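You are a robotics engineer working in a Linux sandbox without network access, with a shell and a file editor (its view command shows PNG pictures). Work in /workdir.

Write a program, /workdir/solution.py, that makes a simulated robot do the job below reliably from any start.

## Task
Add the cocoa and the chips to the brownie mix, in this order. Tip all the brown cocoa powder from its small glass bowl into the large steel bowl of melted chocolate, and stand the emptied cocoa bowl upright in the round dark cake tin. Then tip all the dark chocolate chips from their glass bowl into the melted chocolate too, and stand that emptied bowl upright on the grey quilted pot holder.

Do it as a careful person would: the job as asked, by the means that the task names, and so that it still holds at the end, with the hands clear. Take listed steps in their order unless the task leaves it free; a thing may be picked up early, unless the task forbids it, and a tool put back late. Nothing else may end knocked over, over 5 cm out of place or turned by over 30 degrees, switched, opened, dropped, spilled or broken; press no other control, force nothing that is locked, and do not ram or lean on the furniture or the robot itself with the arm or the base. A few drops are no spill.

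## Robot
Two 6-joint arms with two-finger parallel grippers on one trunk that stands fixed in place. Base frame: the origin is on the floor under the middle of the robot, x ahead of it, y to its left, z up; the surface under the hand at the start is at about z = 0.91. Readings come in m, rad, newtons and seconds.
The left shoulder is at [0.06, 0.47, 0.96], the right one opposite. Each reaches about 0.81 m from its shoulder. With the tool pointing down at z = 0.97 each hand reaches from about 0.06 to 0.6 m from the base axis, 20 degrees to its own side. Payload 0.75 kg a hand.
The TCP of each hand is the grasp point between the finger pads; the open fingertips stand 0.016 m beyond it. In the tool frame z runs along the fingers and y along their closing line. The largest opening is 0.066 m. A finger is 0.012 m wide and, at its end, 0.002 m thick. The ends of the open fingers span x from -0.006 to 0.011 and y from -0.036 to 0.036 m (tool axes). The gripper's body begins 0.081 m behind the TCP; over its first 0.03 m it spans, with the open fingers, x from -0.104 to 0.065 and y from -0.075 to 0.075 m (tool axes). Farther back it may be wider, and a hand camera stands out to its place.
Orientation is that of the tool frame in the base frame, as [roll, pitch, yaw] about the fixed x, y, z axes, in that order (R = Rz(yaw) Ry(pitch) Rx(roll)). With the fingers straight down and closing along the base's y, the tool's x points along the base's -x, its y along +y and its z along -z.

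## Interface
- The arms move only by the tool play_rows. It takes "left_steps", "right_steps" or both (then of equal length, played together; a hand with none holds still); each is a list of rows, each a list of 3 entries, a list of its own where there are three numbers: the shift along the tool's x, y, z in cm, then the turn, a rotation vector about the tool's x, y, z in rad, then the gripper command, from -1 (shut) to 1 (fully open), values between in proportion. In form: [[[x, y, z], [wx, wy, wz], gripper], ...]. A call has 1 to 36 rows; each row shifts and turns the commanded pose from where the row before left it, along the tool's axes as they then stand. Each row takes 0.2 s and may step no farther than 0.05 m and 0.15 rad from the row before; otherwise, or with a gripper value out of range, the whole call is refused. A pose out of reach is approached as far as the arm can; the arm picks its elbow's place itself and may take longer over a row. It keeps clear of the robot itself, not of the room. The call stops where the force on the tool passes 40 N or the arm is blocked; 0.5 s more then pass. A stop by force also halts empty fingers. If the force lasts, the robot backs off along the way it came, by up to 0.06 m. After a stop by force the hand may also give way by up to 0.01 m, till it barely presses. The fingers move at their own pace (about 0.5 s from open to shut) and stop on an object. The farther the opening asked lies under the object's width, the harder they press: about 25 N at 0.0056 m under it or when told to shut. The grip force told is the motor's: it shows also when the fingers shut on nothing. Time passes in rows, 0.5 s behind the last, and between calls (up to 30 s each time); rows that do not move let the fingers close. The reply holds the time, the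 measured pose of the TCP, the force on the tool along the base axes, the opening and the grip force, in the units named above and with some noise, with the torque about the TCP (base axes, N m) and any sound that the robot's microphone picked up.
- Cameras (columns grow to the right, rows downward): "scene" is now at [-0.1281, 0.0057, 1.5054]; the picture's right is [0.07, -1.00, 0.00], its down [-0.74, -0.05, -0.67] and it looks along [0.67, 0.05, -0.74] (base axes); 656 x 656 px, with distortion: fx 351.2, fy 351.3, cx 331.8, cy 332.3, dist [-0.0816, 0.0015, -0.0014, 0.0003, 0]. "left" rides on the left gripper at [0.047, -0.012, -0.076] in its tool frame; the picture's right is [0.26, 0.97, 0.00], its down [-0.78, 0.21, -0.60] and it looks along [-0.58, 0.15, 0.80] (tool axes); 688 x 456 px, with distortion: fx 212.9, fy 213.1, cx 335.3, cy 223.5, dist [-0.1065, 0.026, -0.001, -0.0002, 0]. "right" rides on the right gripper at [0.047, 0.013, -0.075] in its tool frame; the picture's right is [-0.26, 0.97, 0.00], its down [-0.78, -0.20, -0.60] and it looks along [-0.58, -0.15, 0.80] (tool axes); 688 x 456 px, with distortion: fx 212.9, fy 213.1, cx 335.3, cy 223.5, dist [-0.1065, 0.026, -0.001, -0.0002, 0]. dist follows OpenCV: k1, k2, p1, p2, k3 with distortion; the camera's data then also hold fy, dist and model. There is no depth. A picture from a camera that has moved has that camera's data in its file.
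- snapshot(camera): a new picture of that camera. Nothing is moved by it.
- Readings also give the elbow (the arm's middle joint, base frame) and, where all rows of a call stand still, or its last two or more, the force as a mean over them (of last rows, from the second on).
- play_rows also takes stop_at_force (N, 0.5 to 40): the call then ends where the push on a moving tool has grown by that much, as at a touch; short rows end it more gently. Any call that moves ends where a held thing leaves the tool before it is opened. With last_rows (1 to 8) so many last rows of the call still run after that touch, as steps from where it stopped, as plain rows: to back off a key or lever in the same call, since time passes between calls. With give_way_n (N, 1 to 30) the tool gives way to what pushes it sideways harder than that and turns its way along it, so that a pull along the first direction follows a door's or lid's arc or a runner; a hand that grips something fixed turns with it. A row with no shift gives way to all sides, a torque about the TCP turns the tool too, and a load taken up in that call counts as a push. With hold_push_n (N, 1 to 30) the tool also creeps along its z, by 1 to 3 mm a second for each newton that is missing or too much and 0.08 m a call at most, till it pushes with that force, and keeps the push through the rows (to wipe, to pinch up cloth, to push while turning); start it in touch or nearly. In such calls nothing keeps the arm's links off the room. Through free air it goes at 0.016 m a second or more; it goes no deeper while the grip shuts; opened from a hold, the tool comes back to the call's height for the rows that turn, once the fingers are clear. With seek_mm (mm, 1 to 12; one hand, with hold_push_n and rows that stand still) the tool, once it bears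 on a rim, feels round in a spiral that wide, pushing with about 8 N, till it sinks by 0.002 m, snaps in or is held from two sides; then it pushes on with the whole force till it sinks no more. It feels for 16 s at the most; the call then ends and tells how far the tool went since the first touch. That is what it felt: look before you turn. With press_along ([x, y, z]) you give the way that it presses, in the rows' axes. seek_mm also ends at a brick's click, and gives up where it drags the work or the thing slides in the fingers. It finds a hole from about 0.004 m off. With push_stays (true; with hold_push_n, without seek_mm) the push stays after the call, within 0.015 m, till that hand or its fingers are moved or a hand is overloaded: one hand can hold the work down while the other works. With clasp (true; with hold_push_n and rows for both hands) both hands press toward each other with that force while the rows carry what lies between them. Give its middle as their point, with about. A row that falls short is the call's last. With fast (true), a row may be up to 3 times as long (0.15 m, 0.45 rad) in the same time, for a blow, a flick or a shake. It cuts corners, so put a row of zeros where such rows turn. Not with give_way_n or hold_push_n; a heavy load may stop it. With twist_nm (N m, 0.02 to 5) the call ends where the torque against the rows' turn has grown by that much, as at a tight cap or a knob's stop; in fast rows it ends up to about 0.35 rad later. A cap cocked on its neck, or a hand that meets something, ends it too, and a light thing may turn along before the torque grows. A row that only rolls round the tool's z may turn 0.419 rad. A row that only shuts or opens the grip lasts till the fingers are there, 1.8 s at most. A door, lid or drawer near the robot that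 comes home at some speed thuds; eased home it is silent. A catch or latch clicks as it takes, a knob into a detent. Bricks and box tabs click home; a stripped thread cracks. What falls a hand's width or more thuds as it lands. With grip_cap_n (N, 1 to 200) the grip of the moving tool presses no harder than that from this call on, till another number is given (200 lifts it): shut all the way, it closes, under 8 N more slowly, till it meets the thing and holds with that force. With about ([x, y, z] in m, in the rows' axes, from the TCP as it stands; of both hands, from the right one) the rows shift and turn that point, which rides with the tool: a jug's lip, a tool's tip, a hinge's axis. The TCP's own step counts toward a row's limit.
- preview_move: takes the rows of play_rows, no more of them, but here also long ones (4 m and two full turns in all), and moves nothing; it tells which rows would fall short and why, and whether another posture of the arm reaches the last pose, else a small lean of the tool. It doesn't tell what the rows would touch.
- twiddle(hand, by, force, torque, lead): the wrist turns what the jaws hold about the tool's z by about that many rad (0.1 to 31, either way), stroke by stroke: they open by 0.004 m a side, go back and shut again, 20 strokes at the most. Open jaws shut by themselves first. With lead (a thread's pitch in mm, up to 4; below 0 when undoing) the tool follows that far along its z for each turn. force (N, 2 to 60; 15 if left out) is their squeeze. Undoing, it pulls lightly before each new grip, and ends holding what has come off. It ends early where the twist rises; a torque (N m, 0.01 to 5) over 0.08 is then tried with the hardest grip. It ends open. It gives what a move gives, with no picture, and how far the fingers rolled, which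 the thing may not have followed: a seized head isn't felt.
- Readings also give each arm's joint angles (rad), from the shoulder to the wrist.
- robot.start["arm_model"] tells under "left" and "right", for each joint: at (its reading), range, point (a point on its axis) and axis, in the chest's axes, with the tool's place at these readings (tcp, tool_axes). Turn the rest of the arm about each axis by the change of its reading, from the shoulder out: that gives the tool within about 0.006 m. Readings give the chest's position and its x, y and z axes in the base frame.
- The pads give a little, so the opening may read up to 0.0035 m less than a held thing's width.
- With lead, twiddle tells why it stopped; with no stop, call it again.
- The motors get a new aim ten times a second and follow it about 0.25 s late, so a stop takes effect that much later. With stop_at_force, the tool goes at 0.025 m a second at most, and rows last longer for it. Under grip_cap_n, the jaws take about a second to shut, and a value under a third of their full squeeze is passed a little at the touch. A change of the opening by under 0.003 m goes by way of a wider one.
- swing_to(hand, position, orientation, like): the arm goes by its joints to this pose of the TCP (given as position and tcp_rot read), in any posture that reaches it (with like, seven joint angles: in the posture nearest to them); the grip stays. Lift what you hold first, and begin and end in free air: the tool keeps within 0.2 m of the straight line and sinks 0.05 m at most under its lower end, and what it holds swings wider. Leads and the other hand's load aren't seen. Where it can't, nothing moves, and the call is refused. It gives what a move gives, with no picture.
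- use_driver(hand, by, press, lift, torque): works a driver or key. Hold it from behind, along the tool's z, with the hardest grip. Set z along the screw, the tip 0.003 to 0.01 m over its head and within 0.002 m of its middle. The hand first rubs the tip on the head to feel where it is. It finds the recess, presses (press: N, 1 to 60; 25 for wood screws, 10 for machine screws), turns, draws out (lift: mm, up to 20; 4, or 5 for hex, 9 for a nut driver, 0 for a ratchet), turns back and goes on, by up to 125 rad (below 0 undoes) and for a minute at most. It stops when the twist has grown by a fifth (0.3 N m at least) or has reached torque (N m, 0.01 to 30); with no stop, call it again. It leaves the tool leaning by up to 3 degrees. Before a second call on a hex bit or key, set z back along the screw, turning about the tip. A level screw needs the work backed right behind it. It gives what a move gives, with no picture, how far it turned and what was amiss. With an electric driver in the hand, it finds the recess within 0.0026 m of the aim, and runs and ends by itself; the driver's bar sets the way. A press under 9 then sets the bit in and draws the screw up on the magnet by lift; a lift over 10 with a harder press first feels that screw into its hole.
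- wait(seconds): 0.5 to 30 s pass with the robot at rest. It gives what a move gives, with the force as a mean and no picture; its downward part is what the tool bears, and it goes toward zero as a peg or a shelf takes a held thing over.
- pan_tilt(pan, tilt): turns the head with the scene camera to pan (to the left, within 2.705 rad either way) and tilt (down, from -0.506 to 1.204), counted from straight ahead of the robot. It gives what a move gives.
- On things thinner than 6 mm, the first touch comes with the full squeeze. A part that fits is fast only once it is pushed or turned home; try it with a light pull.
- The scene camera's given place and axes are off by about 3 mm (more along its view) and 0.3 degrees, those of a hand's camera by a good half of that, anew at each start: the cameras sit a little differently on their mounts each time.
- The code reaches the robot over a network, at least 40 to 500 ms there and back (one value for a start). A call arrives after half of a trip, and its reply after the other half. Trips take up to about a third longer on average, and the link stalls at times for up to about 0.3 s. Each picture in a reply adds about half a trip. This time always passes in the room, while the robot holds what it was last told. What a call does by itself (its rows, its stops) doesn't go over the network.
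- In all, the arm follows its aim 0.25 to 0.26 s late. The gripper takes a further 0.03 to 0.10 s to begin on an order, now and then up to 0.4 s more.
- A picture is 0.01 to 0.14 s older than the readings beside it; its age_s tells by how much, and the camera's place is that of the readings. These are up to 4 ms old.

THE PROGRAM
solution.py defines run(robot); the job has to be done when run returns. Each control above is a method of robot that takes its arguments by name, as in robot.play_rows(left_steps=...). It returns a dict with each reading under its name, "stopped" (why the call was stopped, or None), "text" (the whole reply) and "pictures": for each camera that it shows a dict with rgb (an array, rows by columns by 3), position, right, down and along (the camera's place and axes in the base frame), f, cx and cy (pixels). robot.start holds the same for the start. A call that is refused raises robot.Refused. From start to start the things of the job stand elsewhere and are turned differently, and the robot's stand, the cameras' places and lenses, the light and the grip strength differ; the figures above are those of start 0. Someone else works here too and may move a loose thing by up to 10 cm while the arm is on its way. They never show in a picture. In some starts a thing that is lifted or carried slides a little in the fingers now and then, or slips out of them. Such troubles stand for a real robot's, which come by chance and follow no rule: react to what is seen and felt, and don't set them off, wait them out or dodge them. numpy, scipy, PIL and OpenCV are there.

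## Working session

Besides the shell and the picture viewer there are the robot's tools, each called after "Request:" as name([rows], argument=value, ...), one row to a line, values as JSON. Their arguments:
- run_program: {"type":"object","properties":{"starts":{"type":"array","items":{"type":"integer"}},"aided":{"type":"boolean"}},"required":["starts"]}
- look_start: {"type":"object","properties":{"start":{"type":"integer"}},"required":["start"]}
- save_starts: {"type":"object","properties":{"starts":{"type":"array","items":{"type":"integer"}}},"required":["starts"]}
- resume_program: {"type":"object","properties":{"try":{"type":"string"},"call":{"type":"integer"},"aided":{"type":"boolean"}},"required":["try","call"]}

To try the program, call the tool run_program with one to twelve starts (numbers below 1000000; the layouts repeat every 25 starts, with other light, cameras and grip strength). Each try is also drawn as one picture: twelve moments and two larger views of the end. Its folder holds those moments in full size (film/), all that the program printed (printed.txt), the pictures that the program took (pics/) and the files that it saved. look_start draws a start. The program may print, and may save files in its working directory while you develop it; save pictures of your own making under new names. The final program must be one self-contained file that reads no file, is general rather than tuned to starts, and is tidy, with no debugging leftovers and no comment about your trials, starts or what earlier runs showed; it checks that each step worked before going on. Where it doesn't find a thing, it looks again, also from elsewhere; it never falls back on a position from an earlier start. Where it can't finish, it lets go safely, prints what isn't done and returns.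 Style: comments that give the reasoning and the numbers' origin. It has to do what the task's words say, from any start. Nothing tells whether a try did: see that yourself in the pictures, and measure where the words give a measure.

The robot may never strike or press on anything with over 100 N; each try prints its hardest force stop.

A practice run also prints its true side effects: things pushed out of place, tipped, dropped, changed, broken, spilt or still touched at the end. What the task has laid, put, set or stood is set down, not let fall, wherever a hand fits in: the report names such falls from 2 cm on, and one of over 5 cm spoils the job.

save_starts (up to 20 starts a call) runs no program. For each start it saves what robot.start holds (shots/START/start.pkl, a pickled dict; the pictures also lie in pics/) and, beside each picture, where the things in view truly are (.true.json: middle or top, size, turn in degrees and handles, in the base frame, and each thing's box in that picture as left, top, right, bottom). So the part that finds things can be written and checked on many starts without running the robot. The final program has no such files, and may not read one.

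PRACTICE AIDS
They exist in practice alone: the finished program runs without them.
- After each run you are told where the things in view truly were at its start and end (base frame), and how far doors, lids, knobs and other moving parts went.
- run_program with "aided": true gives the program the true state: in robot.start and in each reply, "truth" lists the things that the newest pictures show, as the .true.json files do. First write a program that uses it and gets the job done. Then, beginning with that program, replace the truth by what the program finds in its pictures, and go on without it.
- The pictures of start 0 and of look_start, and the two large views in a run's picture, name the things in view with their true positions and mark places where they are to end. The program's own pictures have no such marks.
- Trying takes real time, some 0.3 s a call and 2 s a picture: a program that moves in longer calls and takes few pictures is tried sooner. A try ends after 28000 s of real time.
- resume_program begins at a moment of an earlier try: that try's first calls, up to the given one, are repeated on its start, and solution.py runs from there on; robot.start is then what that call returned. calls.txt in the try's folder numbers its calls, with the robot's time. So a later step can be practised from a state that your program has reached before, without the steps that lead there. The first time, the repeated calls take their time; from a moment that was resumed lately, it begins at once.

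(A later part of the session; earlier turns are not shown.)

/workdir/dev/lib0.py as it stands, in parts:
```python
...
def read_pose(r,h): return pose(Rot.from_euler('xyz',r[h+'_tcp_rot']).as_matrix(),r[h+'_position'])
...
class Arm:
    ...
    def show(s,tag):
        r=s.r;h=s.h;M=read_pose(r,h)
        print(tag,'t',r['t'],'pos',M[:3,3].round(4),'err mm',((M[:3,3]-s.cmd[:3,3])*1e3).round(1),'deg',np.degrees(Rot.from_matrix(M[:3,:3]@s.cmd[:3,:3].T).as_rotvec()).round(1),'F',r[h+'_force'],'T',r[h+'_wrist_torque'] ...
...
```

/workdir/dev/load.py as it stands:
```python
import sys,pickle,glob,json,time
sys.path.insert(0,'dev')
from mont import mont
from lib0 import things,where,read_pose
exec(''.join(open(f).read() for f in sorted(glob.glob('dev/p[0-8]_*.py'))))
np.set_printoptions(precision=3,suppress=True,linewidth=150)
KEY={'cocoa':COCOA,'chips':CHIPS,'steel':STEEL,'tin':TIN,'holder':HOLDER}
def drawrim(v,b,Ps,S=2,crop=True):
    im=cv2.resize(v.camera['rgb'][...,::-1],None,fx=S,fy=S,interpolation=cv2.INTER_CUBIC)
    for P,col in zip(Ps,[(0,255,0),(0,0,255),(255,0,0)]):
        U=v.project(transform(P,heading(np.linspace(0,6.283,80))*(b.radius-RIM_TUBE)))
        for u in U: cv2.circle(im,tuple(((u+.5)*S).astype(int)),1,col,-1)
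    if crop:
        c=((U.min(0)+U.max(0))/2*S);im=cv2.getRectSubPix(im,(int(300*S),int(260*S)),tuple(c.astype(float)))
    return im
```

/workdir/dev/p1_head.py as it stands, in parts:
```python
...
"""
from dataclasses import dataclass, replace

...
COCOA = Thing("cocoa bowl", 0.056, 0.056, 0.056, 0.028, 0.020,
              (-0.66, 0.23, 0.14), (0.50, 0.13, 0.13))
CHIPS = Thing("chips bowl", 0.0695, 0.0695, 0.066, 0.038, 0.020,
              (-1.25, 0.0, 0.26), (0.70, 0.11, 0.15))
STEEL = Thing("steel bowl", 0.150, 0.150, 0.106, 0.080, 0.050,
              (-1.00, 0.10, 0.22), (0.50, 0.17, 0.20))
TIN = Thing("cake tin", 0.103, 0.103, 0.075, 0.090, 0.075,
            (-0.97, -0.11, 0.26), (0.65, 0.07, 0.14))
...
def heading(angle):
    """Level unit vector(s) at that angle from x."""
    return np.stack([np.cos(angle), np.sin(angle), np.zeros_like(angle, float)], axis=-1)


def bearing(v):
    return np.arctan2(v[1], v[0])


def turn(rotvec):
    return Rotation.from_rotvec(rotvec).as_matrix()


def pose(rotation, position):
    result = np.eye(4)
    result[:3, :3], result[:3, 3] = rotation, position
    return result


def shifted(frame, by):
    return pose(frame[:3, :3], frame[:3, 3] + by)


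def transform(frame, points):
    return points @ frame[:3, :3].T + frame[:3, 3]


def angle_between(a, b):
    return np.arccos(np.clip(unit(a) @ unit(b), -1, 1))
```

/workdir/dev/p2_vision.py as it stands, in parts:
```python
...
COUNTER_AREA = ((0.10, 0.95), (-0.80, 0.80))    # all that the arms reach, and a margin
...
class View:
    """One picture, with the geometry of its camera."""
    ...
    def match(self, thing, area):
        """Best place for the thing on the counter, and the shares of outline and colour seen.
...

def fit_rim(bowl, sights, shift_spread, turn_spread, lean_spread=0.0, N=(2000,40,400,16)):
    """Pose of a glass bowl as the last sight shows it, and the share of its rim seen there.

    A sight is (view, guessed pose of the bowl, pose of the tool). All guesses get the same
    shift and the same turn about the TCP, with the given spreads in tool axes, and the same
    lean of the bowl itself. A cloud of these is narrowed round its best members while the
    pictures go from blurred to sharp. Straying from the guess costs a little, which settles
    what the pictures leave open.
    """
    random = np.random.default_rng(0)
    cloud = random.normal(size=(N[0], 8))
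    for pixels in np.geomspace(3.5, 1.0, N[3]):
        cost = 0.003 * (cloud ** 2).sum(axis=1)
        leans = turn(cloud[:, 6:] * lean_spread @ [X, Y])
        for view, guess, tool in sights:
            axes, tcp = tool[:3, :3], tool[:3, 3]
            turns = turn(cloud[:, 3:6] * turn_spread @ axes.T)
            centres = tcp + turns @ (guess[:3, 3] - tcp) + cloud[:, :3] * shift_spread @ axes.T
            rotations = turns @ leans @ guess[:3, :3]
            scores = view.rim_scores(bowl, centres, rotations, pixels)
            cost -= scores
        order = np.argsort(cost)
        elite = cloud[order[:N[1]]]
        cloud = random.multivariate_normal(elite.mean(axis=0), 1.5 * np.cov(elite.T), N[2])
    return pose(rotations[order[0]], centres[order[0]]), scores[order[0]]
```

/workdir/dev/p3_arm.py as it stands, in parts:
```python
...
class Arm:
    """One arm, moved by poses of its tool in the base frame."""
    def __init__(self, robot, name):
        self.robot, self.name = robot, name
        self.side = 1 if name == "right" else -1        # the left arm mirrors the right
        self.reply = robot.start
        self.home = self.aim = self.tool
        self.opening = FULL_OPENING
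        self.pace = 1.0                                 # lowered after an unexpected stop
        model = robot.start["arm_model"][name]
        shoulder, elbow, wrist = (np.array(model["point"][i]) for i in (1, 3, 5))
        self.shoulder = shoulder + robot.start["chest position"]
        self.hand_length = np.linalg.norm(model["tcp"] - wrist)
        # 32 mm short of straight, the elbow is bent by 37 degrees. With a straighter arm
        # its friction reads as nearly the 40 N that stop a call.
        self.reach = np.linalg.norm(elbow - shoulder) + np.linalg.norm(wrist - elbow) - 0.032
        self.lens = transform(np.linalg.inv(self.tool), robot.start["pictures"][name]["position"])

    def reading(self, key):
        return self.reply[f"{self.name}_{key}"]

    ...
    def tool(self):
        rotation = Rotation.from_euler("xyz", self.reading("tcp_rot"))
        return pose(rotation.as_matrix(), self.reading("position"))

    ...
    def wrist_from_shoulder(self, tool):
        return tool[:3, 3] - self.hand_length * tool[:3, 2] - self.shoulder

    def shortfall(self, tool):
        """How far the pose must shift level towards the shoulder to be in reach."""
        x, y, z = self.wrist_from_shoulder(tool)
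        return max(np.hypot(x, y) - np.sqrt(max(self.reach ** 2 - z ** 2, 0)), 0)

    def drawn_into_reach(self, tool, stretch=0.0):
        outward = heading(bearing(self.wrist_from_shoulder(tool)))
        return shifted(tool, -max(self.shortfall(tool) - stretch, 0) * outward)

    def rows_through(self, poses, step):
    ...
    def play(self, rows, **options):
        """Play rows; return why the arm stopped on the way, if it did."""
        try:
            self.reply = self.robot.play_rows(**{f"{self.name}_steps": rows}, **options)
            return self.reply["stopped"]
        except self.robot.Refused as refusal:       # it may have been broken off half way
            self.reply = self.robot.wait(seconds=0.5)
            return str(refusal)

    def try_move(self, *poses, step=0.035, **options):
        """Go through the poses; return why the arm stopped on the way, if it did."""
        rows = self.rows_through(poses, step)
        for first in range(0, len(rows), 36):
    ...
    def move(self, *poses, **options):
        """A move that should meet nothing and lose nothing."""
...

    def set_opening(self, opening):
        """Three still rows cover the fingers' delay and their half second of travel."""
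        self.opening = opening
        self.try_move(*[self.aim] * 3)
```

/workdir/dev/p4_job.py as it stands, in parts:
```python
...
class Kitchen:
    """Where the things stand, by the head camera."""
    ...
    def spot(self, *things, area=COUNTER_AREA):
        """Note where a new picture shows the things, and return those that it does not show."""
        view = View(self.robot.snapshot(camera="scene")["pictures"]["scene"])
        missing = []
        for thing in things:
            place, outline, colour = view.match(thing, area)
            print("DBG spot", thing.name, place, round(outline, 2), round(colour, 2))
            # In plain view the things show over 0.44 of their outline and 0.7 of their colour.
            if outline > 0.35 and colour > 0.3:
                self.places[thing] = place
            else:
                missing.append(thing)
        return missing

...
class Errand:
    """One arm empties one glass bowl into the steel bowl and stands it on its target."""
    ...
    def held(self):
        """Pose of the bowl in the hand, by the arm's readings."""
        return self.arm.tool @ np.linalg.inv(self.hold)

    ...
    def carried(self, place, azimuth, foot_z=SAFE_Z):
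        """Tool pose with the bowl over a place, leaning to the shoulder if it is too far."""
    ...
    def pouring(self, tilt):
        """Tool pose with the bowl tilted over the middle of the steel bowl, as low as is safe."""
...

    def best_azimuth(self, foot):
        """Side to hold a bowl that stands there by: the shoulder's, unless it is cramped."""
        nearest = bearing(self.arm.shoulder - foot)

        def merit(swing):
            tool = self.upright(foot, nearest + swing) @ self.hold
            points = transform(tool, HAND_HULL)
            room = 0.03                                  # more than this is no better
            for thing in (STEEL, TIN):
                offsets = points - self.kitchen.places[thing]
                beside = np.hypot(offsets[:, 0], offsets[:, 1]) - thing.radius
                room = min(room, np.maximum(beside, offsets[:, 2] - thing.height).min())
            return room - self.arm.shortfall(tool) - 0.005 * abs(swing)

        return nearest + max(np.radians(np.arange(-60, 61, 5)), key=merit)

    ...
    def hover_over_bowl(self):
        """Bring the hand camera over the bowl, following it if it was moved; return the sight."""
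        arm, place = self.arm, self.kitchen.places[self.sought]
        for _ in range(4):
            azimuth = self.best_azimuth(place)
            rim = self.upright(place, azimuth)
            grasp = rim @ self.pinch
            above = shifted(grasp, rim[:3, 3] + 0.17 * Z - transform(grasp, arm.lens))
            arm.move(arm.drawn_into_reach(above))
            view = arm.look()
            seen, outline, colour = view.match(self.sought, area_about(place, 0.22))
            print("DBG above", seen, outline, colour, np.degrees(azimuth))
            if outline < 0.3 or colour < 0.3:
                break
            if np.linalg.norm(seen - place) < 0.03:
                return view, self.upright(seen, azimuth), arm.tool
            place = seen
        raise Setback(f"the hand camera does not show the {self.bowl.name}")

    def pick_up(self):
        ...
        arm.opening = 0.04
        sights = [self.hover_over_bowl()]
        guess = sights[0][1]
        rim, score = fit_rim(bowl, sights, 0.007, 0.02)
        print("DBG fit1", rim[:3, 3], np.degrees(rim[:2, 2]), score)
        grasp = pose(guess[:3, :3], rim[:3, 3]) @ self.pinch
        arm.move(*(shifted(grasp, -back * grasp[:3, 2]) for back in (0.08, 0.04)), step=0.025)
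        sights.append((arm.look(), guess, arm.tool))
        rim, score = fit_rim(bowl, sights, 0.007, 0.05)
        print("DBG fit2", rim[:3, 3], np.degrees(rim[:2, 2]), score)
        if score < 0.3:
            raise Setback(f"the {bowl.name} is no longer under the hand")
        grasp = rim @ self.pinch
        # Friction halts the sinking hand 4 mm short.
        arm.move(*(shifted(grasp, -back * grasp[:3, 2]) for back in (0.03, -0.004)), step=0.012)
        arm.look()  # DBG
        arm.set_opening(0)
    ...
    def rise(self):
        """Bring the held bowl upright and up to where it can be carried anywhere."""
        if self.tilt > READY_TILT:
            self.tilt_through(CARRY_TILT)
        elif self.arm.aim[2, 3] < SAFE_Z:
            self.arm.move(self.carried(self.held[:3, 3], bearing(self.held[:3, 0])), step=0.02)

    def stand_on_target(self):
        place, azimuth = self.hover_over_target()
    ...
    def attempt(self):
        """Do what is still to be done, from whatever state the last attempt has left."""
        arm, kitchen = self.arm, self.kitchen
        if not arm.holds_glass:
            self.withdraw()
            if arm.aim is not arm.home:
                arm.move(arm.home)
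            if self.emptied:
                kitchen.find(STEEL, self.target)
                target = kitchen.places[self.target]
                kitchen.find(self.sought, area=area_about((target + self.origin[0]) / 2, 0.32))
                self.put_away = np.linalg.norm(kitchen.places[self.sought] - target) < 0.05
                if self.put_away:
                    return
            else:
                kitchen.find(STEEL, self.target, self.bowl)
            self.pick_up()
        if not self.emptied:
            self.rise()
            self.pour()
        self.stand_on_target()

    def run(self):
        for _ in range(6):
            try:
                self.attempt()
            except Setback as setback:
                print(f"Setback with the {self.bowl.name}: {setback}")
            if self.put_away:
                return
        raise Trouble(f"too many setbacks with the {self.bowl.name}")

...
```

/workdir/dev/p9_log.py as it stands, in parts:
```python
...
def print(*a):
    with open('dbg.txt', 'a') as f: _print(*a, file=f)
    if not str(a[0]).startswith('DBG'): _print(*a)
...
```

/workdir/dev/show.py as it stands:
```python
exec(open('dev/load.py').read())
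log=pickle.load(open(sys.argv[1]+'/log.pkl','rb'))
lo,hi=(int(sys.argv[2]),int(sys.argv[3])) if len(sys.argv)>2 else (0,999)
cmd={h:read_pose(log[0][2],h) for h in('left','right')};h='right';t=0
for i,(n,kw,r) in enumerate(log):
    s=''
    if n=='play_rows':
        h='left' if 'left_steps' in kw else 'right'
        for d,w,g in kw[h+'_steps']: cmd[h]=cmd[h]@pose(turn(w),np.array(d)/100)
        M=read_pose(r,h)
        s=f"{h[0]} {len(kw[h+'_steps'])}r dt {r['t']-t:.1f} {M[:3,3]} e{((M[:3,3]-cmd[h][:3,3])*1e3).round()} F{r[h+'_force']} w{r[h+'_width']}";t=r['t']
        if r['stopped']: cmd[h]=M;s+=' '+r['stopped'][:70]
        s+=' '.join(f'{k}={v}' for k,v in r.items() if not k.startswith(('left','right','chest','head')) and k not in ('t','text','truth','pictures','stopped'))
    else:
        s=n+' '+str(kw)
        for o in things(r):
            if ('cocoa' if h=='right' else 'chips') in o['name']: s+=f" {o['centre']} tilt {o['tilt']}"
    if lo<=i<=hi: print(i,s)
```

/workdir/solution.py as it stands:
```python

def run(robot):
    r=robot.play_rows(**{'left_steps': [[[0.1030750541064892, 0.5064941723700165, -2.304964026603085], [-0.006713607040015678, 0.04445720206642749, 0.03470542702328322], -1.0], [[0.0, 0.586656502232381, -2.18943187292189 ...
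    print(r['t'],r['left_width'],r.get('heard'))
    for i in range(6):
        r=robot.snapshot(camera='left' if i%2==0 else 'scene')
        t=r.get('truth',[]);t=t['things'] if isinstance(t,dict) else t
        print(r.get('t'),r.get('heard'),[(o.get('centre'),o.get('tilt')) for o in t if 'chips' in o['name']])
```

```bash
cd /workdir; grep -h "spot chips" runs/019_start38/dbg.txt runs/019_start44/dbg.txt | head -14; python3 - <<'E'
p='dev/p2_vision.py';s=open(p).read()
s=s.replace(", N=(2000,40,400,16))",")").replace("N[0]","4000").replace("N[1]","60").replace("N[2]","600").replace("N[3]","20")
open(p,'w').write(s)
p='dev/p3_arm.py';s=open(p).read()
s=s.replace('''        self.pace = 1.0 ''','''        self.adrift = False                             # aim is only a guess since a stop
        self.pace = 1.0 ''')
s=s.replace('''                self.aim = self.tool
                return stopped''','''                self.aim, self.adrift = self.tool, True
                return stopped''')
s=s.replace('''    def set_opening(''','''    def anchor(self):
        """In free air: command the aim outright, since a stop leaves it off by the arm's sag."""
        if self.adrift:
            angles = Rotation.from_matrix(self.aim[:3, :3]).as_euler("xyz")
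            with suppress(self.robot.Refused):
                self.reply = self.robot.swing_to(
                    hand=self.name, position=self.aim[:3, 3].tolist(), orientation=angles.tolist(),
                    like=self.reading("joint angles"))
                self.adrift = False

    def set_opening(''')
open(p,'w').write(s)
p='dev/p1_head.py';s=open(p).read()
s=s.replace("from dataclasses","from contextlib import suppress\nfrom dataclasses")
open(p,'w').write(s)
p='dev/p4_job.py';s=open(p).read()
s=s.replace("fit_rim(bowl, sights, 0.007, 0.05)","fit_rim(bowl, sights, 0.007, 0.06, 0.08)")
s=s.replace("rim[:3, 3] + 0.17 * Z - transform(grasp, arm.lens))","rim[:3, 3] + 0.17 * Z - transform(grasp, arm.lens - 0.02 * X))")
s=s.replace('''    def best_azimuth(self, foot):
        """Side to hold a bowl that stands there by: the shoulder's, unless it is cramped."""
''','''    def best_azimuth(self, foot, sideways=False):
        """Side to hold a bowl that stands there by: the shoulder's, unless it is cramped.

        A bowl that slips out swings and rolls towards the pinched side. Held sideways, it
        rolls along the counter and not over its front edge.
        """
''')
s=s.replace('''            return room - self.arm.shortfall(tool) - 0.005 * abs(swing)

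        return nearest + max(np.radians(np.arange(-60, 61, 5)), key=merit)''','''            frontal = max(-np.cos(nearest + swing), 0) if sideways else 0
            return room - self.arm.shortfall(tool) - 0.005 * abs(swing) - 0.02 * frontal

        # The wrist's roll ends 85 degrees from the shoulder's side.
        return nearest + max(np.radians(np.arange(-70, 71, 5)), key=merit)''')
s=s.replace("azimuth = self.best_azimuth(place)\n","azimuth = self.best_azimuth(place, sideways=True)\n")
s=s.replace('''                arm.move(arm.home)
            if self.emptied:''','''                arm.move(arm.home)
                arm.anchor()
            if self.emptied:''')
s=s.replace('''bearing(self.held[:3, 0])), step=0.02)
''','''bearing(self.held[:3, 0])), step=0.02)
        self.arm.anchor()
''')
s=s.replace("for _ in range(6):\n            try:","for _ in range(8):\n            try:")
open(p,'w').write(s)
E
cat > dev/t26.py <<'E'
exec(open('dev/load.py').read())
for s in range(20):
    class R: start=pickle.load(open(f'shots/{s}/start.pkl','rb'))
    k=Kitchen(R);v=View(R.start['pictures']['scene'])
    for t in (STEEL,TIN,COCOA,CHIPS): k.places[t]=v.match(t,COUNTER_AREA)[0]
    o=str(s)
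    for h,b in(('right',COCOA),('left',CHIPS)):
        e=Errand(k,Arm(R,h),b,TIN,0);p=k.places[b];az=e.best_azimuth(p,True)
        C=e.carried(p,az);B=C@np.linalg.inv(e.hold);P=e.pouring(20)
        o+=f" | {p[:2]} near {np.degrees(bearing(e.arm.shoulder-p)):.0f} az {np.degrees(az):.0f} lean {np.degrees(angle_between(B[:3,2],Z)):.0f} from home {np.degrees(Rotation.from_matrix(e.arm.home[:3,:3].T@C[:3,:3]).as_rotvec()).round()} to pour {np.degrees(Rotation.from_matrix(C[:3,:3].T@P[:3,:3]).as_rotvec()).round()}"
    print(o)
E
python3 dev/t26.py
```

```text
DBG spot chips bowl [0.36  0.302 0.91 ] 0.59 0.89
DBG spot chips bowl [ 0.468 -0.038  0.91 ] 0.43 0.84
DBG spot chips bowl [ 0.486 -0.242  0.91 ] 0.37 0.71
DBG spot chips bowl [ 0.486 -0.24   0.91 ] 0.37 0.72
DBG spot chips bowl [ 0.486 -0.24   0.91 ] 0.37 0.72
DBG spot chips bowl [ 0.486 -0.242  0.91 ] 0.37 0.71
DBG spot chips bowl [0.398 0.294 0.91 ] 0.56 0.94
DBG spot chips bowl [0.524 0.042 0.91 ] 0.32 0.85
DBG spot chips bowl [0.522 0.052 0.91 ] 0.35 0.76
DBG spot chips bowl [0.524 0.052 0.91 ] 0.35 0.79
DBG spot chips bowl [0.524 0.052 0.91 ] 0.34 0.78
DBG spot chips bowl [0.524 0.052 0.91 ] 0.35 0.8
DBG spot chips bowl [0.524 0.052 0.91 ] 0.35 0.78
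DBG spot chips bowl [0.522 0.052 0.91 ] 0.36 0.75
0 | [ 0.372 -0.216] near -141 az -91 lean 0 from home [   1.  -23. -178.] to pour [ 7. -5. 58.] | [0.344 0.302] near 149 az 89 lean 0 from home [   1.   24. -178.] to pour [ -8.  -3. -65.]
1 | [ 0.412 -0.306] near -155 az -90 lean 0 from home [   1.  -24. -178.] to pour [ 8. -3. 65.] | [0.418 0.304] near 155 az 90 lean 0 from home [ -1. -24. 178.] to pour [ -8.  -3. -65.]
2 | [ 0.298 -0.288] near -143 az -88 lean 0 from home [ -0.  23. 176.] to pour [ 8. -3. 63.] | [0.31  0.214] near 134 az 89 lean 0 from home [   1.   23. -178.] to pour [ -7.  -5. -56.]
3 | [ 0.286 -0.288] near -141 az -91 lean 0 from home [   1.  -23. -178.] to pour [ 7. -5. 57.] | [0.312 0.296] near 145 az 90 lean 0 from home [ -1. -23. 178.] to pour [ -7.  -5. -58.]
4 | [ 0.318 -0.302] near -147 az -87 lean 0 from home [  0.  23. 175.] to pour [ 9. -2. 66.] | [0.338 0.204] near 136 az 86 lean 0 from home [  -0.   23. -175.] to pour [ -8.  -4. -61.]
5 | [ 0.388 -0.332] near -157 az -87 lean 0 from home [ -0.  23. 176.] to pour [ 9. -2. 68.] | [0.368 0.26 ] near 146 az 91 lean 0 from home [ -1. -23. 178.] to pour [ -7.  -4. -59.]
6 | [ 0.324 -0.36 ] near -157 az -87 lean 0 from home [  0.  23. 176.] to pour [ 9. -2. 67.] | [0.33  0.176] near 133 az 88 lean 0 from home [   0.   23. -176.] to pour [ -7.  -5. -56.]
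7 | [ 0.428 -0.262] near -151 az -91 lean 0 from home [   1.  -23. -178.] to pour [ 8. -3. 64.] | [0.398 0.332] near 158 az 88 lean 0 from home [  -0.   23. -176.] to pour [ -9.  -2. -67.]
8 | [ 0.366 -0.324] near -154 az -89 lean 0 from home [ -1.  23. 178.] to pour [ 8. -3. 65.] | [0.342 0.252] near 142 az 87 lean 0 from home [   0.   23. -176.] to pour [ -8.  -3. -62.]
9 | [ 0.384 -0.314] near -154 az -89 lean 0 from home [ -0.  23. 178.] to pour [ 9. -2. 66.] | [0.37  0.268] near 147 az 87 lean 0 from home [  -0.   23. -175.] to pour [ -8.  -3. -63.]
10 | [ 0.294 -0.248] near -136 az -86 lean 0 from home [  0.  23. 175.] to pour [ 8. -4. 62.] | [0.304 0.26 ] near 139 az 89 lean 0 from home [   0.   24. -178.] to pour [ -7.  -4. -59.]
11 | [ 0.358 -0.358] near -159 az -89 lean 0 from home [ -1.  23. 178.] to pour [ 9. -2. 66.] | [0.37  0.278] near 148 az 88 lean 0 from home [   0.   23. -177.] to pour [ -8.  -4. -62.]
12 | [ 0.336 -0.322] near -152 az -87 lean 0 from home [  0.  23. 175.] to pour [ 9. -2. 68.] | [0.394 0.29 ] near 152 az 87 lean 0 from home [  -0.   23. -175.] to pour [ -8.  -3. -63.]
13 | [ 0.35 -0.28] near -147 az -87 lean 0 from home [  0.  23. 175.] to pour [ 8. -3. 65.] | [0.36 0.3 ] near 150 az 90 lean 0 from home [ -1. -24. 178.] to pour [ -8.  -4. -62.]
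14 | [ 0.344 -0.32 ] near -152 az -87 lean 0 from home [  0.  23. 176.] to pour [ 9. -2. 67.] | [0.368 0.212] near 140 az 90 lean 0 from home [   1.   24. -178.] to pour [ -7.  -4. -60.]
15 | [ 0.324 -0.294] near -146 az -86 lean 0 from home [  0.  23. 175.] to pour [ 8. -4. 62.] | [0.328 0.296] near 147 az 87 lean 0 from home [   0.   23. -175.] to pour [ -8.  -4. -61.]
16 | [ 0.308 -0.24 ] near -137 az -87 lean 0 from home [  0.  23. 176.] to pour [ 8. -4. 61.] | [0.306 0.33 ] near 150 az 90 lean 0 from home [ -1. -23. 178.] to pour [ -7.  -5. -58.]
17 | [ 0.348 -0.238] near -141 az -91 lean 0 from home [   1.  -23. -177.] to pour [ 8. -4. 61.] | [0.366 0.326] near 155 az 90 lean 0 from home [   0.   23. -178.] to pour [ -8.  -4. -62.]
18 | [ 0.372 -0.334] near -156 az -86 lean 0 from home [  0.  23. 175.] to pour [ 9. -2. 66.] | [0.334 0.32 ] near 151 az 86 lean 0 from home [  -0.   23. -175.] to pour [ -9.  -2. -67.]
19 | [ 0.378 -0.29 ] near -150 az -90 lean 0 from home [   1.  -24. -178.] to pour [ 8. -3. 64.] | [0.398 0.294] near 153 az 88 lean 0 from home [  -0.   23. -176.] to pour [ -9.  -2. -67.]
```

```bash
cd /workdir; python3 - <<'E'
p='dev/p3_arm.py';s=open(p).read()
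s=s.replace('''        self.home = self.aim = self.tool
''','''        self.aim = self.tool
        # Parked where it starts, out of the head camera's way, but rolled by a quarter turn:
        # from there the shorter way round to any grasp lies within the wrist's range.
        self.home = self.aim @ pose(turn(-self.side * np.pi / 2 * Z), 0)
''')
open(p,'w').write(s)
p='dev/p4_job.py';s=open(p).read()
s=s.replace('''            if arm.aim is not arm.home:
                arm.move(arm.home)
                arm.anchor()
''','''            arm.move(arm.home)
            arm.anchor()
''')
s=s.replace('''            # In plain view the things show over 0.44 of their outline and 0.7 of their colour.
            if outline > 0.35 and colour > 0.3:
''','''            # In plain view the things show over 0.44 of their outline and 0.7 of their colour.
            # The melted chocolate can pass for chips or cocoa.
            is_chocolate = (thing is not STEEL and STEEL in self.places
                            and np.linalg.norm(place - self.places[STEEL]) < STEEL.radius)
            if outline > 0.35 and colour > 0.3 and not is_chocolate:
''')
open(p,'w').write(s)
p='dev/show.py';s=open(p).read()
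s=s.replace("    else:\n        s=n+","    elif n=='swing_to':\n        cmd[h]=pose(Rotation.from_euler('xyz',kw['orientation']).as_matrix(),kw['position']);s=f\"swing dt {r['t']-t:.1f} e{((read_pose(r,h)[:3,3]-cmd[h][:3,3])*1e3).round()} {r['stopped']}\";t=r['t']\n    else:\n        s=n+").replace("'pictures','stopped')","'pictures','stopped','real')")
open(p,'w').write(s)
E
cat dev/p[0-9]_*.py > solution.py; python3 -c "import solution"
```

```text
(no output)
```

Request:
run_program(starts=[38,44,39,8,26,43], aided=true)

```text
start 38: the program ran to its end; ended at 140 s after 90 calls; force stops 0; side effects: none; picture: runs/021_start38/film.png
truly, at the start (base frame, m): small glass bowl of cocoa middle [0.35, -0.278, 0.938], turned 51.0 degrees; large steel mixing bowl middle [0.49, 0.0, 0.963], turned -90.0 degrees; cake tin top [0.58, -0.26, 0.914], turned -90.0 degrees; glass bowl of chocolate chips middle [0.357, 0.301, 0.943], turned -48.0 degrees; pot holder middle [0.58, 0.27, 0.916], turned -90.0 degrees; cake tin middle [0.58, -0.26, 0.947], turned -90.0 degrees
truly, at the end (base frame, m): small glass bowl of cocoa middle [0.35, -0.273, 0.938], turned 51.0 degrees; large steel mixing bowl middle [0.49, 0.0, 0.963], turned -90.0 degrees; cake tin top [0.58, -0.26, 0.914], turned -90.0 degrees; glass bowl of chocolate chips middle [0.357, 0.301, 0.943], turned -48.0 degrees; pot holder middle [0.58, 0.27, 0.916], turned -90.0 degrees; cake tin middle [0.58, -0.26, 0.947], turned -90.0 degrees
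truly, parts that move: top right bench unit drawer slides from 0 (shut) to 475 (open) mm: 0 at the start, 0 to 0 on the way, 0 at the end
Setback with the cocoa bowl: the fingers did not close on the rim alone
Setback with the cocoa bowl: the fingers did not close on the rim alone
Setback with the cocoa bowl: the fingers did not close on the rim alone
Setback with the cocoa bowl: the fingers did not close on the rim alone
Setback with the cocoa bowl: the fingers did not close on the rim alone
Setback with the cocoa bowl: the fingers did not close on the rim alone
Setback with the cocoa bowl: the fingers did not close on the rim alone
Setback with the cocoa bowl: the fingers did not close on the rim alone
Giving up: too many setbacks with the cocoa bowl
Not done: the cocoa bowl is not emptied into the steel bowl
Not done: the cocoa bowl does not stand at the cake tin
Not done: the chips bowl is not emptied into the steel bowl
Not done: the chips bowl does not stand at the pot holder

start 44: the program ran to its end; ended at 127 s after 84 calls; force stops 0; side effects: none; picture: runs/021_start44/film.png
truly, at the start (base frame, m): small glass bowl of cocoa middle [0.382, -0.295, 0.938], turned 109.0 degrees; large steel mixing bowl middle [0.54, 0.0, 0.963], turned -90.0 degrees; cake tin top [0.63, -0.26, 0.914], turned -90.0 degrees; glass bowl of chocolate chips middle [0.404, 0.293, 0.943], turned 49.0 degrees; pot holder middle [0.63, 0.27, 0.916], turned -90.0 degrees
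truly, at the end (base frame, m): small glass bowl of cocoa middle [0.382, -0.286, 0.938], turned 109.0 degrees; large steel mixing bowl middle [0.54, 0.0, 0.963], turned -90.0 degrees; cake tin top [0.63, -0.26, 0.914], turned -90.0 degrees; glass bowl of chocolate chips middle [0.404, 0.293, 0.943], turned 49.0 degrees; pot holder middle [0.63, 0.27, 0.916], turned -90.0 degrees
truly, parts that move: top right bench unit drawer slides from 0 (shut) to 475 (open) mm: 0 at the start, 0 to 0 on the way, 0 at the end
Setback with the cocoa bowl: the fingers did not close on the rim alone
Setback with the cocoa bowl: the fingers did not close on the rim alone
Setback with the cocoa bowl: the fingers did not close on the rim alone
Setback with the cocoa bowl: the fingers did not close on the rim alone
Setback with the cocoa bowl: the fingers did not close on the rim alone
Setback with the cocoa bowl: the fingers did not close on the rim alone
Setback with the cocoa bowl: the fingers did not close on the rim alone
Setback with the cocoa bowl: the hand camera does not show the cocoa bowl
Giving up: too many setbacks with the cocoa bowl
Not done: the cocoa bowl is not emptied into the steel bowl
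Not done: the cocoa bowl does not stand at the cake tin
Not done: the chips bowl is not emptied into the steel bowl
Not done: the chips bowl does not stand at the pot holder

start 39: the program ran to its end; ended at 83 s after 54 calls; force stops 0; side effects: none; picture: runs/021_start39/film.png
truly, at the start (base frame, m): small glass bowl of cocoa middle [0.343, -0.319, 0.938], turned 3.0 degrees; large steel mixing bowl middle [0.49, -0.05, 0.963], turned -90.0 degrees; cake tin top [0.58, -0.31, 0.914], turned -90.0 degrees; glass bowl of chocolate chips middle [0.367, 0.212, 0.943], turned 116.0 degrees; pot holder middle [0.58, 0.22, 0.916], turned -90.0 degrees; cake tin middle [0.58, -0.31, 0.947], turned -90.0 degrees; kitchen scale tare button middle [0.594, 0.695, 0.929], slid to -0.0 (shut 0.0, open 0.002); top left bench unit drawer middle [0.517, 0.565, 0.779], slid to 0.0 (shut 0.0, open 0.475)
truly, at the end (base frame, m): small glass bowl of cocoa middle [0.343, -0.319, 0.938], turned 3.0 degrees; large steel mixing bowl middle [0.49, -0.05, 0.963], turned -90.0 degrees; cake tin top [0.58, -0.31, 0.914], turned -90.0 degrees; glass bowl of chocolate chips middle [0.367, 0.212, 0.943], turned 116.0 degrees; pot holder middle [0.58, 0.22, 0.916], turned -90.0 degrees; kitchen scale tare button middle [0.594, 0.695, 0.929], slid to -0.0 (shut 0.0, open 0.002); cake tin middle [0.58, -0.31, 0.947], turned -90.0 degrees; top left bench unit drawer middle [0.517, 0.565, 0.779], slid to 0.0 (shut 0.0, open 0.475)
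truly, parts that move: kitchen scale tare button slides from 0 (shut) to 2 (open) mm: -0 at the start, -0 to -0 on the way, -0 at the end; top left bench unit drawer slides from 0 (shut) to 475 (open) mm: 0 at the start, 0 to 0 on the way, 0 at the end; top right bench unit drawer slides from 0 (shut) to 475 (open) mm: 0 at the start, 0 to 0 on the way, 0 at the end
Setback with the cocoa bowl: the fingers did not close on the rim alone
Setback with the cocoa bowl: the fingers did not close on the rim alone
Setback with the cocoa bowl: the hand camera does not show the cocoa bowl
Setback with the cocoa bowl: the hand camera does not show the cocoa bowl
Setback with the cocoa bowl: the hand camera does not show the cocoa bowl
Setback with the cocoa bowl: the hand camera does not show the cocoa bowl
Setback with the cocoa bowl: the hand camera does not show the cocoa bowl
Setback with the cocoa bowl: the hand camera does not show the cocoa bowl
Giving up: too many setbacks with the cocoa bowl
Not done: the cocoa bowl is not emptied into the steel bowl
Not done: the cocoa bowl does not stand at the cake tin
Not done: the chips bowl is not emptied into the steel bowl
Not done: the chips bowl does not stand at the pot holder

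start 8: the program ran to its end; ended at 120 s after 90 calls; force stops 0; side effects: none; picture: runs/021_start8/film.png
truly, at the start (base frame, m): small glass bowl of cocoa middle [0.368, -0.327, 0.938], turned -93.0 degrees; large steel mixing bowl middle [0.49, -0.05, 0.963], turned -90.0 degrees; cake tin top [0.606, -0.32, 0.914], turned 180.0 degrees; glass bowl of chocolate chips middle [0.342, 0.25, 0.943], turned 109.0 degrees; pot holder middle [0.58, 0.22, 0.916], turned -90.0 degrees; cake tin middle [0.606, -0.32, 0.947], turned 180.0 degrees; top left bench unit drawer middle [0.517, 0.565, 0.779], slid to 0.0 (shut 0.0, open 0.475)
truly, at the end (base frame, m): small glass bowl of cocoa middle [0.368, -0.327, 0.938], turned -93.0 degrees; large steel mixing bowl middle [0.49, -0.05, 0.963], turned -90.0 degrees; cake tin top [0.606, -0.32, 0.914], turned 180.0 degrees; glass bowl of chocolate chips middle [0.342, 0.25, 0.943], turned 109.0 degrees; pot holder middle [0.58, 0.22, 0.916], turned -90.0 degrees; top left bench unit drawer middle [0.517, 0.565, 0.779], slid to 0.0 (shut 0.0, open 0.475)
truly, parts that move: top left bench unit drawer slides from 0 (shut) to 475 (open) mm: 0 at the start, 0 to 0 on the way, 0 at the end; top right bench unit drawer slides from 0 (shut) to 475 (open) mm: 0 at the start, 0 to 0 on the way, 0 at the end
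Setback with the cocoa bowl: the fingers did not close on the rim alone
Setback with the cocoa bowl: the fingers did not close on the rim alone
Setback with the cocoa bowl: the fingers did not close on the rim alone
Setback with the cocoa bowl: the fingers did not close on the rim alone
Setback with the cocoa bowl: the fingers did not close on the rim alone
Setback with the cocoa bowl: the fingers did not close on the rim alone
Setback with the cocoa bowl: the fingers did not close on the rim alone
Setback with the cocoa bowl: the fingers did not close on the rim alone
Giving up: too many setbacks with the cocoa bowl
Not done: the cocoa bowl is not emptied into the steel bowl
Not done: the cocoa bowl does not stand at the cake tin
Not done: the chips bowl is not emptied into the steel bowl
Not done: the chips bowl does not stand at the pot holder

start 26: the program ran to its end; ended at 80 s after 60 calls; force stops 0; side effects: none; picture: runs/021_start26/film.png
truly, at the start (base frame, m): small glass bowl of cocoa middle [0.404, -0.306, 0.938], turned -159.0 degrees; large steel mixing bowl middle [0.54, 0.0, 0.963], turned -90.0 degrees; cake tin top [0.63, -0.26, 0.914], turned -90.0 degrees; glass bowl of chocolate chips middle [0.416, 0.304, 0.943], turned 54.0 degrees; pot holder middle [0.63, 0.27, 0.916], turned -90.0 degrees; cake tin middle [0.63, -0.26, 0.947], turned -90.0 degrees
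truly, at the end (base frame, m): small glass bowl of cocoa middle [0.404, -0.306, 0.938], turned -159.0 degrees; large steel mixing bowl middle [0.54, 0.0, 0.963], turned -90.0 degrees; cake tin top [0.63, -0.26, 0.914], turned -90.0 degrees; glass bowl of chocolate chips middle [0.416, 0.304, 0.943], turned 54.0 degrees; pot holder middle [0.63, 0.27, 0.916], turned -90.0 degrees
truly, parts that move: top right bench unit drawer slides from 0 (shut) to 475 (open) mm: 0 at the start, 0 to 0 on the way, 0 at the end
Setback with the cocoa bowl: the fingers did not close on the rim alone
Setback with the cocoa bowl: the fingers did not close on the rim alone
Setback with the cocoa bowl: the fingers did not close on the rim alone
Setback with the cocoa bowl: the hand camera does not show the cocoa bowl
Setback with the cocoa bowl: the hand camera does not show the cocoa bowl
Setback with the cocoa bowl: the hand camera does not show the cocoa bowl
Setback with the cocoa bowl: the hand camera does not show the cocoa bowl
Setback with the cocoa bowl: the hand camera does not show the cocoa bowl
Giving up: too many setbacks with the cocoa bowl
Not done: the cocoa bowl is not emptied into the steel bowl
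Not done: the cocoa bowl does not stand at the cake tin
Not done: the chips bowl is not emptied into the steel bowl
Not done: the chips bowl does not stand at the pot holder

start 43: the program ran to its end; ended at 165 s after 90 calls; force stops 0; side effects: none; picture: runs/021_start43/film.png
truly, at the start (base frame, m): small glass bowl of cocoa middle [0.374, -0.333, 0.938], turned -5.0 degrees; large steel mixing bowl middle [0.508, 0.006, 0.963], turned -177.0 degrees; cake tin top [0.572, -0.275, 0.914], turned -1.0 degrees; glass bowl of chocolate chips middle [0.337, 0.322, 0.943], turned -87.0 degrees; pot holder middle [0.58, 0.27, 0.916], turned -90.0 degrees; cake tin middle [0.572, -0.275, 0.947], turned -1.0 degrees
truly, at the end (base frame, m): small glass bowl of cocoa middle [0.374, -0.333, 0.938], turned -5.0 degrees; large steel mixing bowl middle [0.508, 0.006, 0.963], turned -177.0 degrees; cake tin top [0.572, -0.275, 0.914], turned -1.0 degrees; glass bowl of chocolate chips middle [0.337, 0.322, 0.943], turned -87.0 degrees; pot holder middle [0.58, 0.27, 0.916], turned -90.0 degrees
truly, parts that move: top right bench unit drawer slides from 0 (shut) to 475 (open) mm: 0 at the start, 0 to 0 on the way, 0 at the end
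Setback with the cocoa bowl: the fingers did not close on the rim alone
Setback with the cocoa bowl: the fingers did not close on the rim alone
Setback with the cocoa bowl: the fingers did not close on the rim alone
Setback with the cocoa bowl: the fingers did not close on the rim alone
Setback with the cocoa bowl: the fingers did not close on the rim alone
Setback with the cocoa bowl: the fingers did not close on the rim alone
Setback with the cocoa bowl: the fingers did not close on the rim alone
Setback with the cocoa bowl: the fingers did not close on the rim alone
Giving up: too many setbacks with the cocoa bowl
Not done: the cocoa bowl is not emptied into the steel bowl
Not done: the cocoa bowl does not stand at the cake tin
Not done: the chips bowl is not emptied into the steel bowl
Not done: the chips bowl does not stand at the pot holder
```

```bash
cd /workdir; python3 dev/show.py runs/021_start8 1 14 | cut -c1-135; python3 - <<'E'
import pickle
for d in ('021_start8','019_start17'):
  log=pickle.load(open(f'/workdir/runs/{d}/log.pkl','rb'))
  for i in range(1,9):
    r=log[i][2]
    if 'right_joint angles' in r: print(i,r['right_joint angles'],r['right_tcp_rot'],[l for l in r['text'].split('\n') if not l.startswith(('left','right_','chest','head','t:'))])
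print(log[0][2]['arm_model']['right']['range'])
E
```

```text
1 r 11r dt 2.9 [ 0.3   -0.47   1.158] e[-0.  0.  0.] F[1.5, 1.4, 4.5] w0.0661
2 snapshot {'camera': 'scene'} [0.368, -0.327, 0.938] tilt 0
3 r 12r dt 4.7 [ 0.34  -0.295  1.067] e[ 1. -2.  3.] F[0.4, -1.6, 6.6] w0.0401
4 snapshot {'camera': 'right'} [0.368, -0.327, 0.938] tilt 0
5 r 7r dt 2.7 [ 0.36  -0.381  1.031] e[-5.  4. 46.] F[1.3, 0.6, 5.2] w0.0401
6 snapshot {'camera': 'right'} [0.368, -0.327, 0.938] tilt 0
7 r 4r dt 2.4 [ 0.361 -0.381  1.028] e[-4. -8. 85.] F[5.7, 0.1, 6.2] w0.0401
8 snapshot {'camera': 'right'} [0.368, -0.327, 0.938] tilt 0
9 r 3r dt 2.1 [ 0.36  -0.381  1.028] e[-4. -8. 85.] F[2.8, 1.6, 3.6] w0.0
10 r 3r dt 2.1 [ 0.36  -0.381  1.028] e[-5. -8. 85.] F[0.2, 0.1, -0.4] w0.022
11 r 8r dt 2.5 [ 0.365 -0.389  1.171] e[ 3.  1. 85.] F[-11.9, -2.4, -13.2] w0.022
12 r 12r dt 3.0 [ 0.316 -0.445  1.237] e[16. 25. 79.] F[-9.1, 0.4, -15.0] w0.022
13 snapshot {'camera': 'scene'} [0.368, -0.327, 0.938] tilt 0
14 r 12r dt 4.5 [ 0.31  -0.27   1.143] e[-29.  23.  79.] F[1.5, -0.5, 8.2] w0.0398
1 [-0.002, -0.337, 0.0, 1.585, 0.002, 1.902, -1.569] [3.132, 0.004, -1.573] ["right joints allow a turn about the tool's z of: [4.538, -1.396]"]
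3 [0.419, -0.185, 0.0, 1.773, 0.232, 1.436, -2.747] [-2.883, -0.014, 0.005] ["right joints allow a turn about the tool's z of: [5.76, -0.175]"]
5 [0.129, -0.182, 0.0, 1.892, 0.255, 1.4, -3.053] [-2.889, -0.003, 0.0] ['right hand out of reach, approached as far as the arm can: row 5 (row 5: joint 6 at its end (1 is at the shoulder); short by 0.014 m and 0.017 rad)', "right joints allow a turn about the tool's z of: [6.109, 0.0]"]
7 [0.127, -0.182, 0.0, 1.901, 0.258, 1.386, -3.061] [-2.885, -0.009, 0.002] ['right hand out of reach, approached as far as the arm can: row 1 (row 1: joint 6 at its end (1 is at the shoulder); short by 0.01 m and 0.087 rad)', "right joints allow a turn about the tool's z of: [6.109, 0.0]"]
2 [0.817, -0.014, 0.0, 1.602, -0.045, 1.3, -1.422] [-2.887, -0.009, -0.897] ["right joints allow a turn about the tool's z of: [4.363, -1.571]"]
4 [0.74, -0.288, 0.0, 2.121, -0.024, 1.037, -1.504] [-2.87, -0.005, -0.89] ["right joints allow a turn about the tool's z of: [4.538, -1.571]"]
6 [0.712, -0.241, 0.0, 2.225, 0.003, 0.831, -1.491] [-2.819, 0.028, -0.935] ["right joints allow a turn about the tool's z of: [4.538, -1.571]"]
8 [0.714, -0.237, 0.0, 2.229, 0.007, 0.827, -1.496] [-2.821, 0.031, -0.932] ["right joints allow a turn about the tool's z of: [4.538, -1.571]"]
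[[-3.05433, 3.05433], [-1.81514, 1.22173], [0.0, 0.0], [0.03491, 3.10669], [-3.05433, 3.05433], [-1.8326, 2.19911], [-3.05433, 3.05433]]
```

```bash
cd /workdir; python3 - <<'E'
import pickle,glob
for d in sorted(glob.glob('runs/007*')+glob.glob('runs/018*')+glob.glob('runs/019*')):
  log=pickle.load(open(f'{d}/log.pkl','rb'))
  for i,(n,kw,r) in enumerate(log):
    if n=='play_rows':
      L=[l for l in r['text'].split('\n') if not l.startswith(('left_','right_','chest','head','t:','left joints','right joints','stopped in','heard'))]
      if L: print(d,i,L)
log=pickle.load(open('runs/021_start8/log.pkl','rb'));print([k for k in log[5][2] if not k.startswith(('left','right'))],log[5][2]['stopped'])
p='dev/p3_arm.py';s=open(p).read()
s=s.replace('''            return self.reply["stopped"]
        except self.robot.Refused as refusal:       # it may have been broken off half way
            self.reply = self.robot.wait(seconds=0.5)
            return str(refusal)
''','''        except self.robot.Refused as refusal:       # it may have been broken off half way
            self.reply = self.robot.wait(seconds=0.5)
            return str(refusal)
        if "out of reach" in self.reply["text"]:
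            return "a pose was out of reach"
        return self.reply["stopped"]
''')
s=s.replace('''    def drawn_into_reach(self, tool, stretch=0.0):
        outward = heading(bearing(self.wrist_from_shoulder(tool)))
        return shifted(tool, -max(self.shortfall(tool) - stretch, 0) * outward)
''','''    def outward(self, tool):
        return heading(bearing(self.wrist_from_shoulder(tool)))

    def drawn_into_reach(self, tool, stretch=0.0):
        return shifted(tool, -max(self.shortfall(tool) - stretch, 0) * self.outward(tool))

    def excess_roll(self, tool):
        """How far a hand that points down is rolled past 157 of the wrist's 175 degrees."""
        return max(angle_between(tool[:3, 0], -self.outward(tool)) - np.radians(157), 0)
''')
open(p,'w').write(s)
p='dev/p4_job.py';s=open(p).read()
s=s.replace('''            return room - self.arm.shortfall(tool) - 0.005 * abs(swing) - 0.02 * frontal

        # The wrist's roll ends 85 degrees from the shoulder's side.
        return nearest + max(np.radians(np.arange(-70, 71, 5)), key=merit)''','''            return (room - self.arm.shortfall(tool) - self.arm.excess_roll(tool)
                    - 0.005 * abs(swing) - 0.02 * frontal)

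        return nearest + max(np.radians(np.arange(-60, 61, 2)), key=merit)''')
open(p,'w').write(s)
E
python3 dev/t26.py | sed 's/from home.*to pour[^|]*|/|/; s/from home.*//'; cat dev/p[0-9]_*.py > solution.py
```

```text
['stopped', 'text', 't', 'chest position', 'chest axes', 'head pan, tilt', 'truth', 'pictures', 'real'] None
0 | [ 0.372 -0.216] near -141 az -89 lean 0 | [0.344 0.302] near 149 az 101 lean 0 
1 | [ 0.412 -0.306] near -155 az -103 lean 0 | [0.418 0.304] near 155 az 105 lean 0 
2 | [ 0.298 -0.288] near -143 az -95 lean 0 | [0.31  0.214] near 134 az 90 lean 0 
3 | [ 0.286 -0.288] near -141 az -93 lean 0 | [0.312 0.296] near 145 az 99 lean 0 
4 | [ 0.318 -0.302] near -147 az -99 lean 0 | [0.338 0.204] near 136 az 90 lean 0 
5 | [ 0.388 -0.332] near -157 az -107 lean 0 | [0.368 0.26 ] near 146 az 96 lean 0 
6 | [ 0.324 -0.36 ] near -157 az -111 lean 0 | [0.33  0.176] near 133 az 89 lean 0 
7 | [ 0.428 -0.262] near -151 az -97 lean 0 | [0.398 0.332] near 158 az 108 lean 0 
8 | [ 0.366 -0.324] near -154 az -104 lean 0 | [0.342 0.252] near 142 az 94 lean 0 
9 | [ 0.384 -0.314] near -154 az -104 lean 0 | [0.37  0.268] near 147 az 97 lean 0 
10 | [ 0.294 -0.248] near -136 az -90 lean 0 | [0.304 0.26 ] near 139 az 93 lean 0 
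11 | [ 0.358 -0.358] near -159 az -111 lean 0 | [0.37  0.278] near 148 az 98 lean 0 
12 | [ 0.336 -0.322] near -152 az -104 lean 0 | [0.394 0.29 ] near 152 az 102 lean 0 
13 | [ 0.35 -0.28] near -147 az -97 lean 0 | [0.36 0.3 ] near 150 az 102 lean 0 
14 | [ 0.344 -0.32 ] near -152 az -104 lean 0 | [0.368 0.212] near 140 az 90 lean 0 
15 | [ 0.324 -0.294] near -146 az -98 lean 0 | [0.328 0.296] near 147 az 101 lean 0 
16 | [ 0.308 -0.24 ] near -137 az -89 lean 0 | [0.306 0.33 ] near 150 az 106 lean 0 
17 | [ 0.348 -0.238] near -141 az -89 lean 0 | [0.366 0.326] near 155 az 107 lean 0 
18 | [ 0.372 -0.334] near -156 az -106 lean 0 | [0.334 0.32 ] near 151 az 105 lean 0 
19 | [ 0.378 -0.29 ] near -150 az -98 lean 0 | [0.398 0.294] near 153 az 103 lean 0 
```

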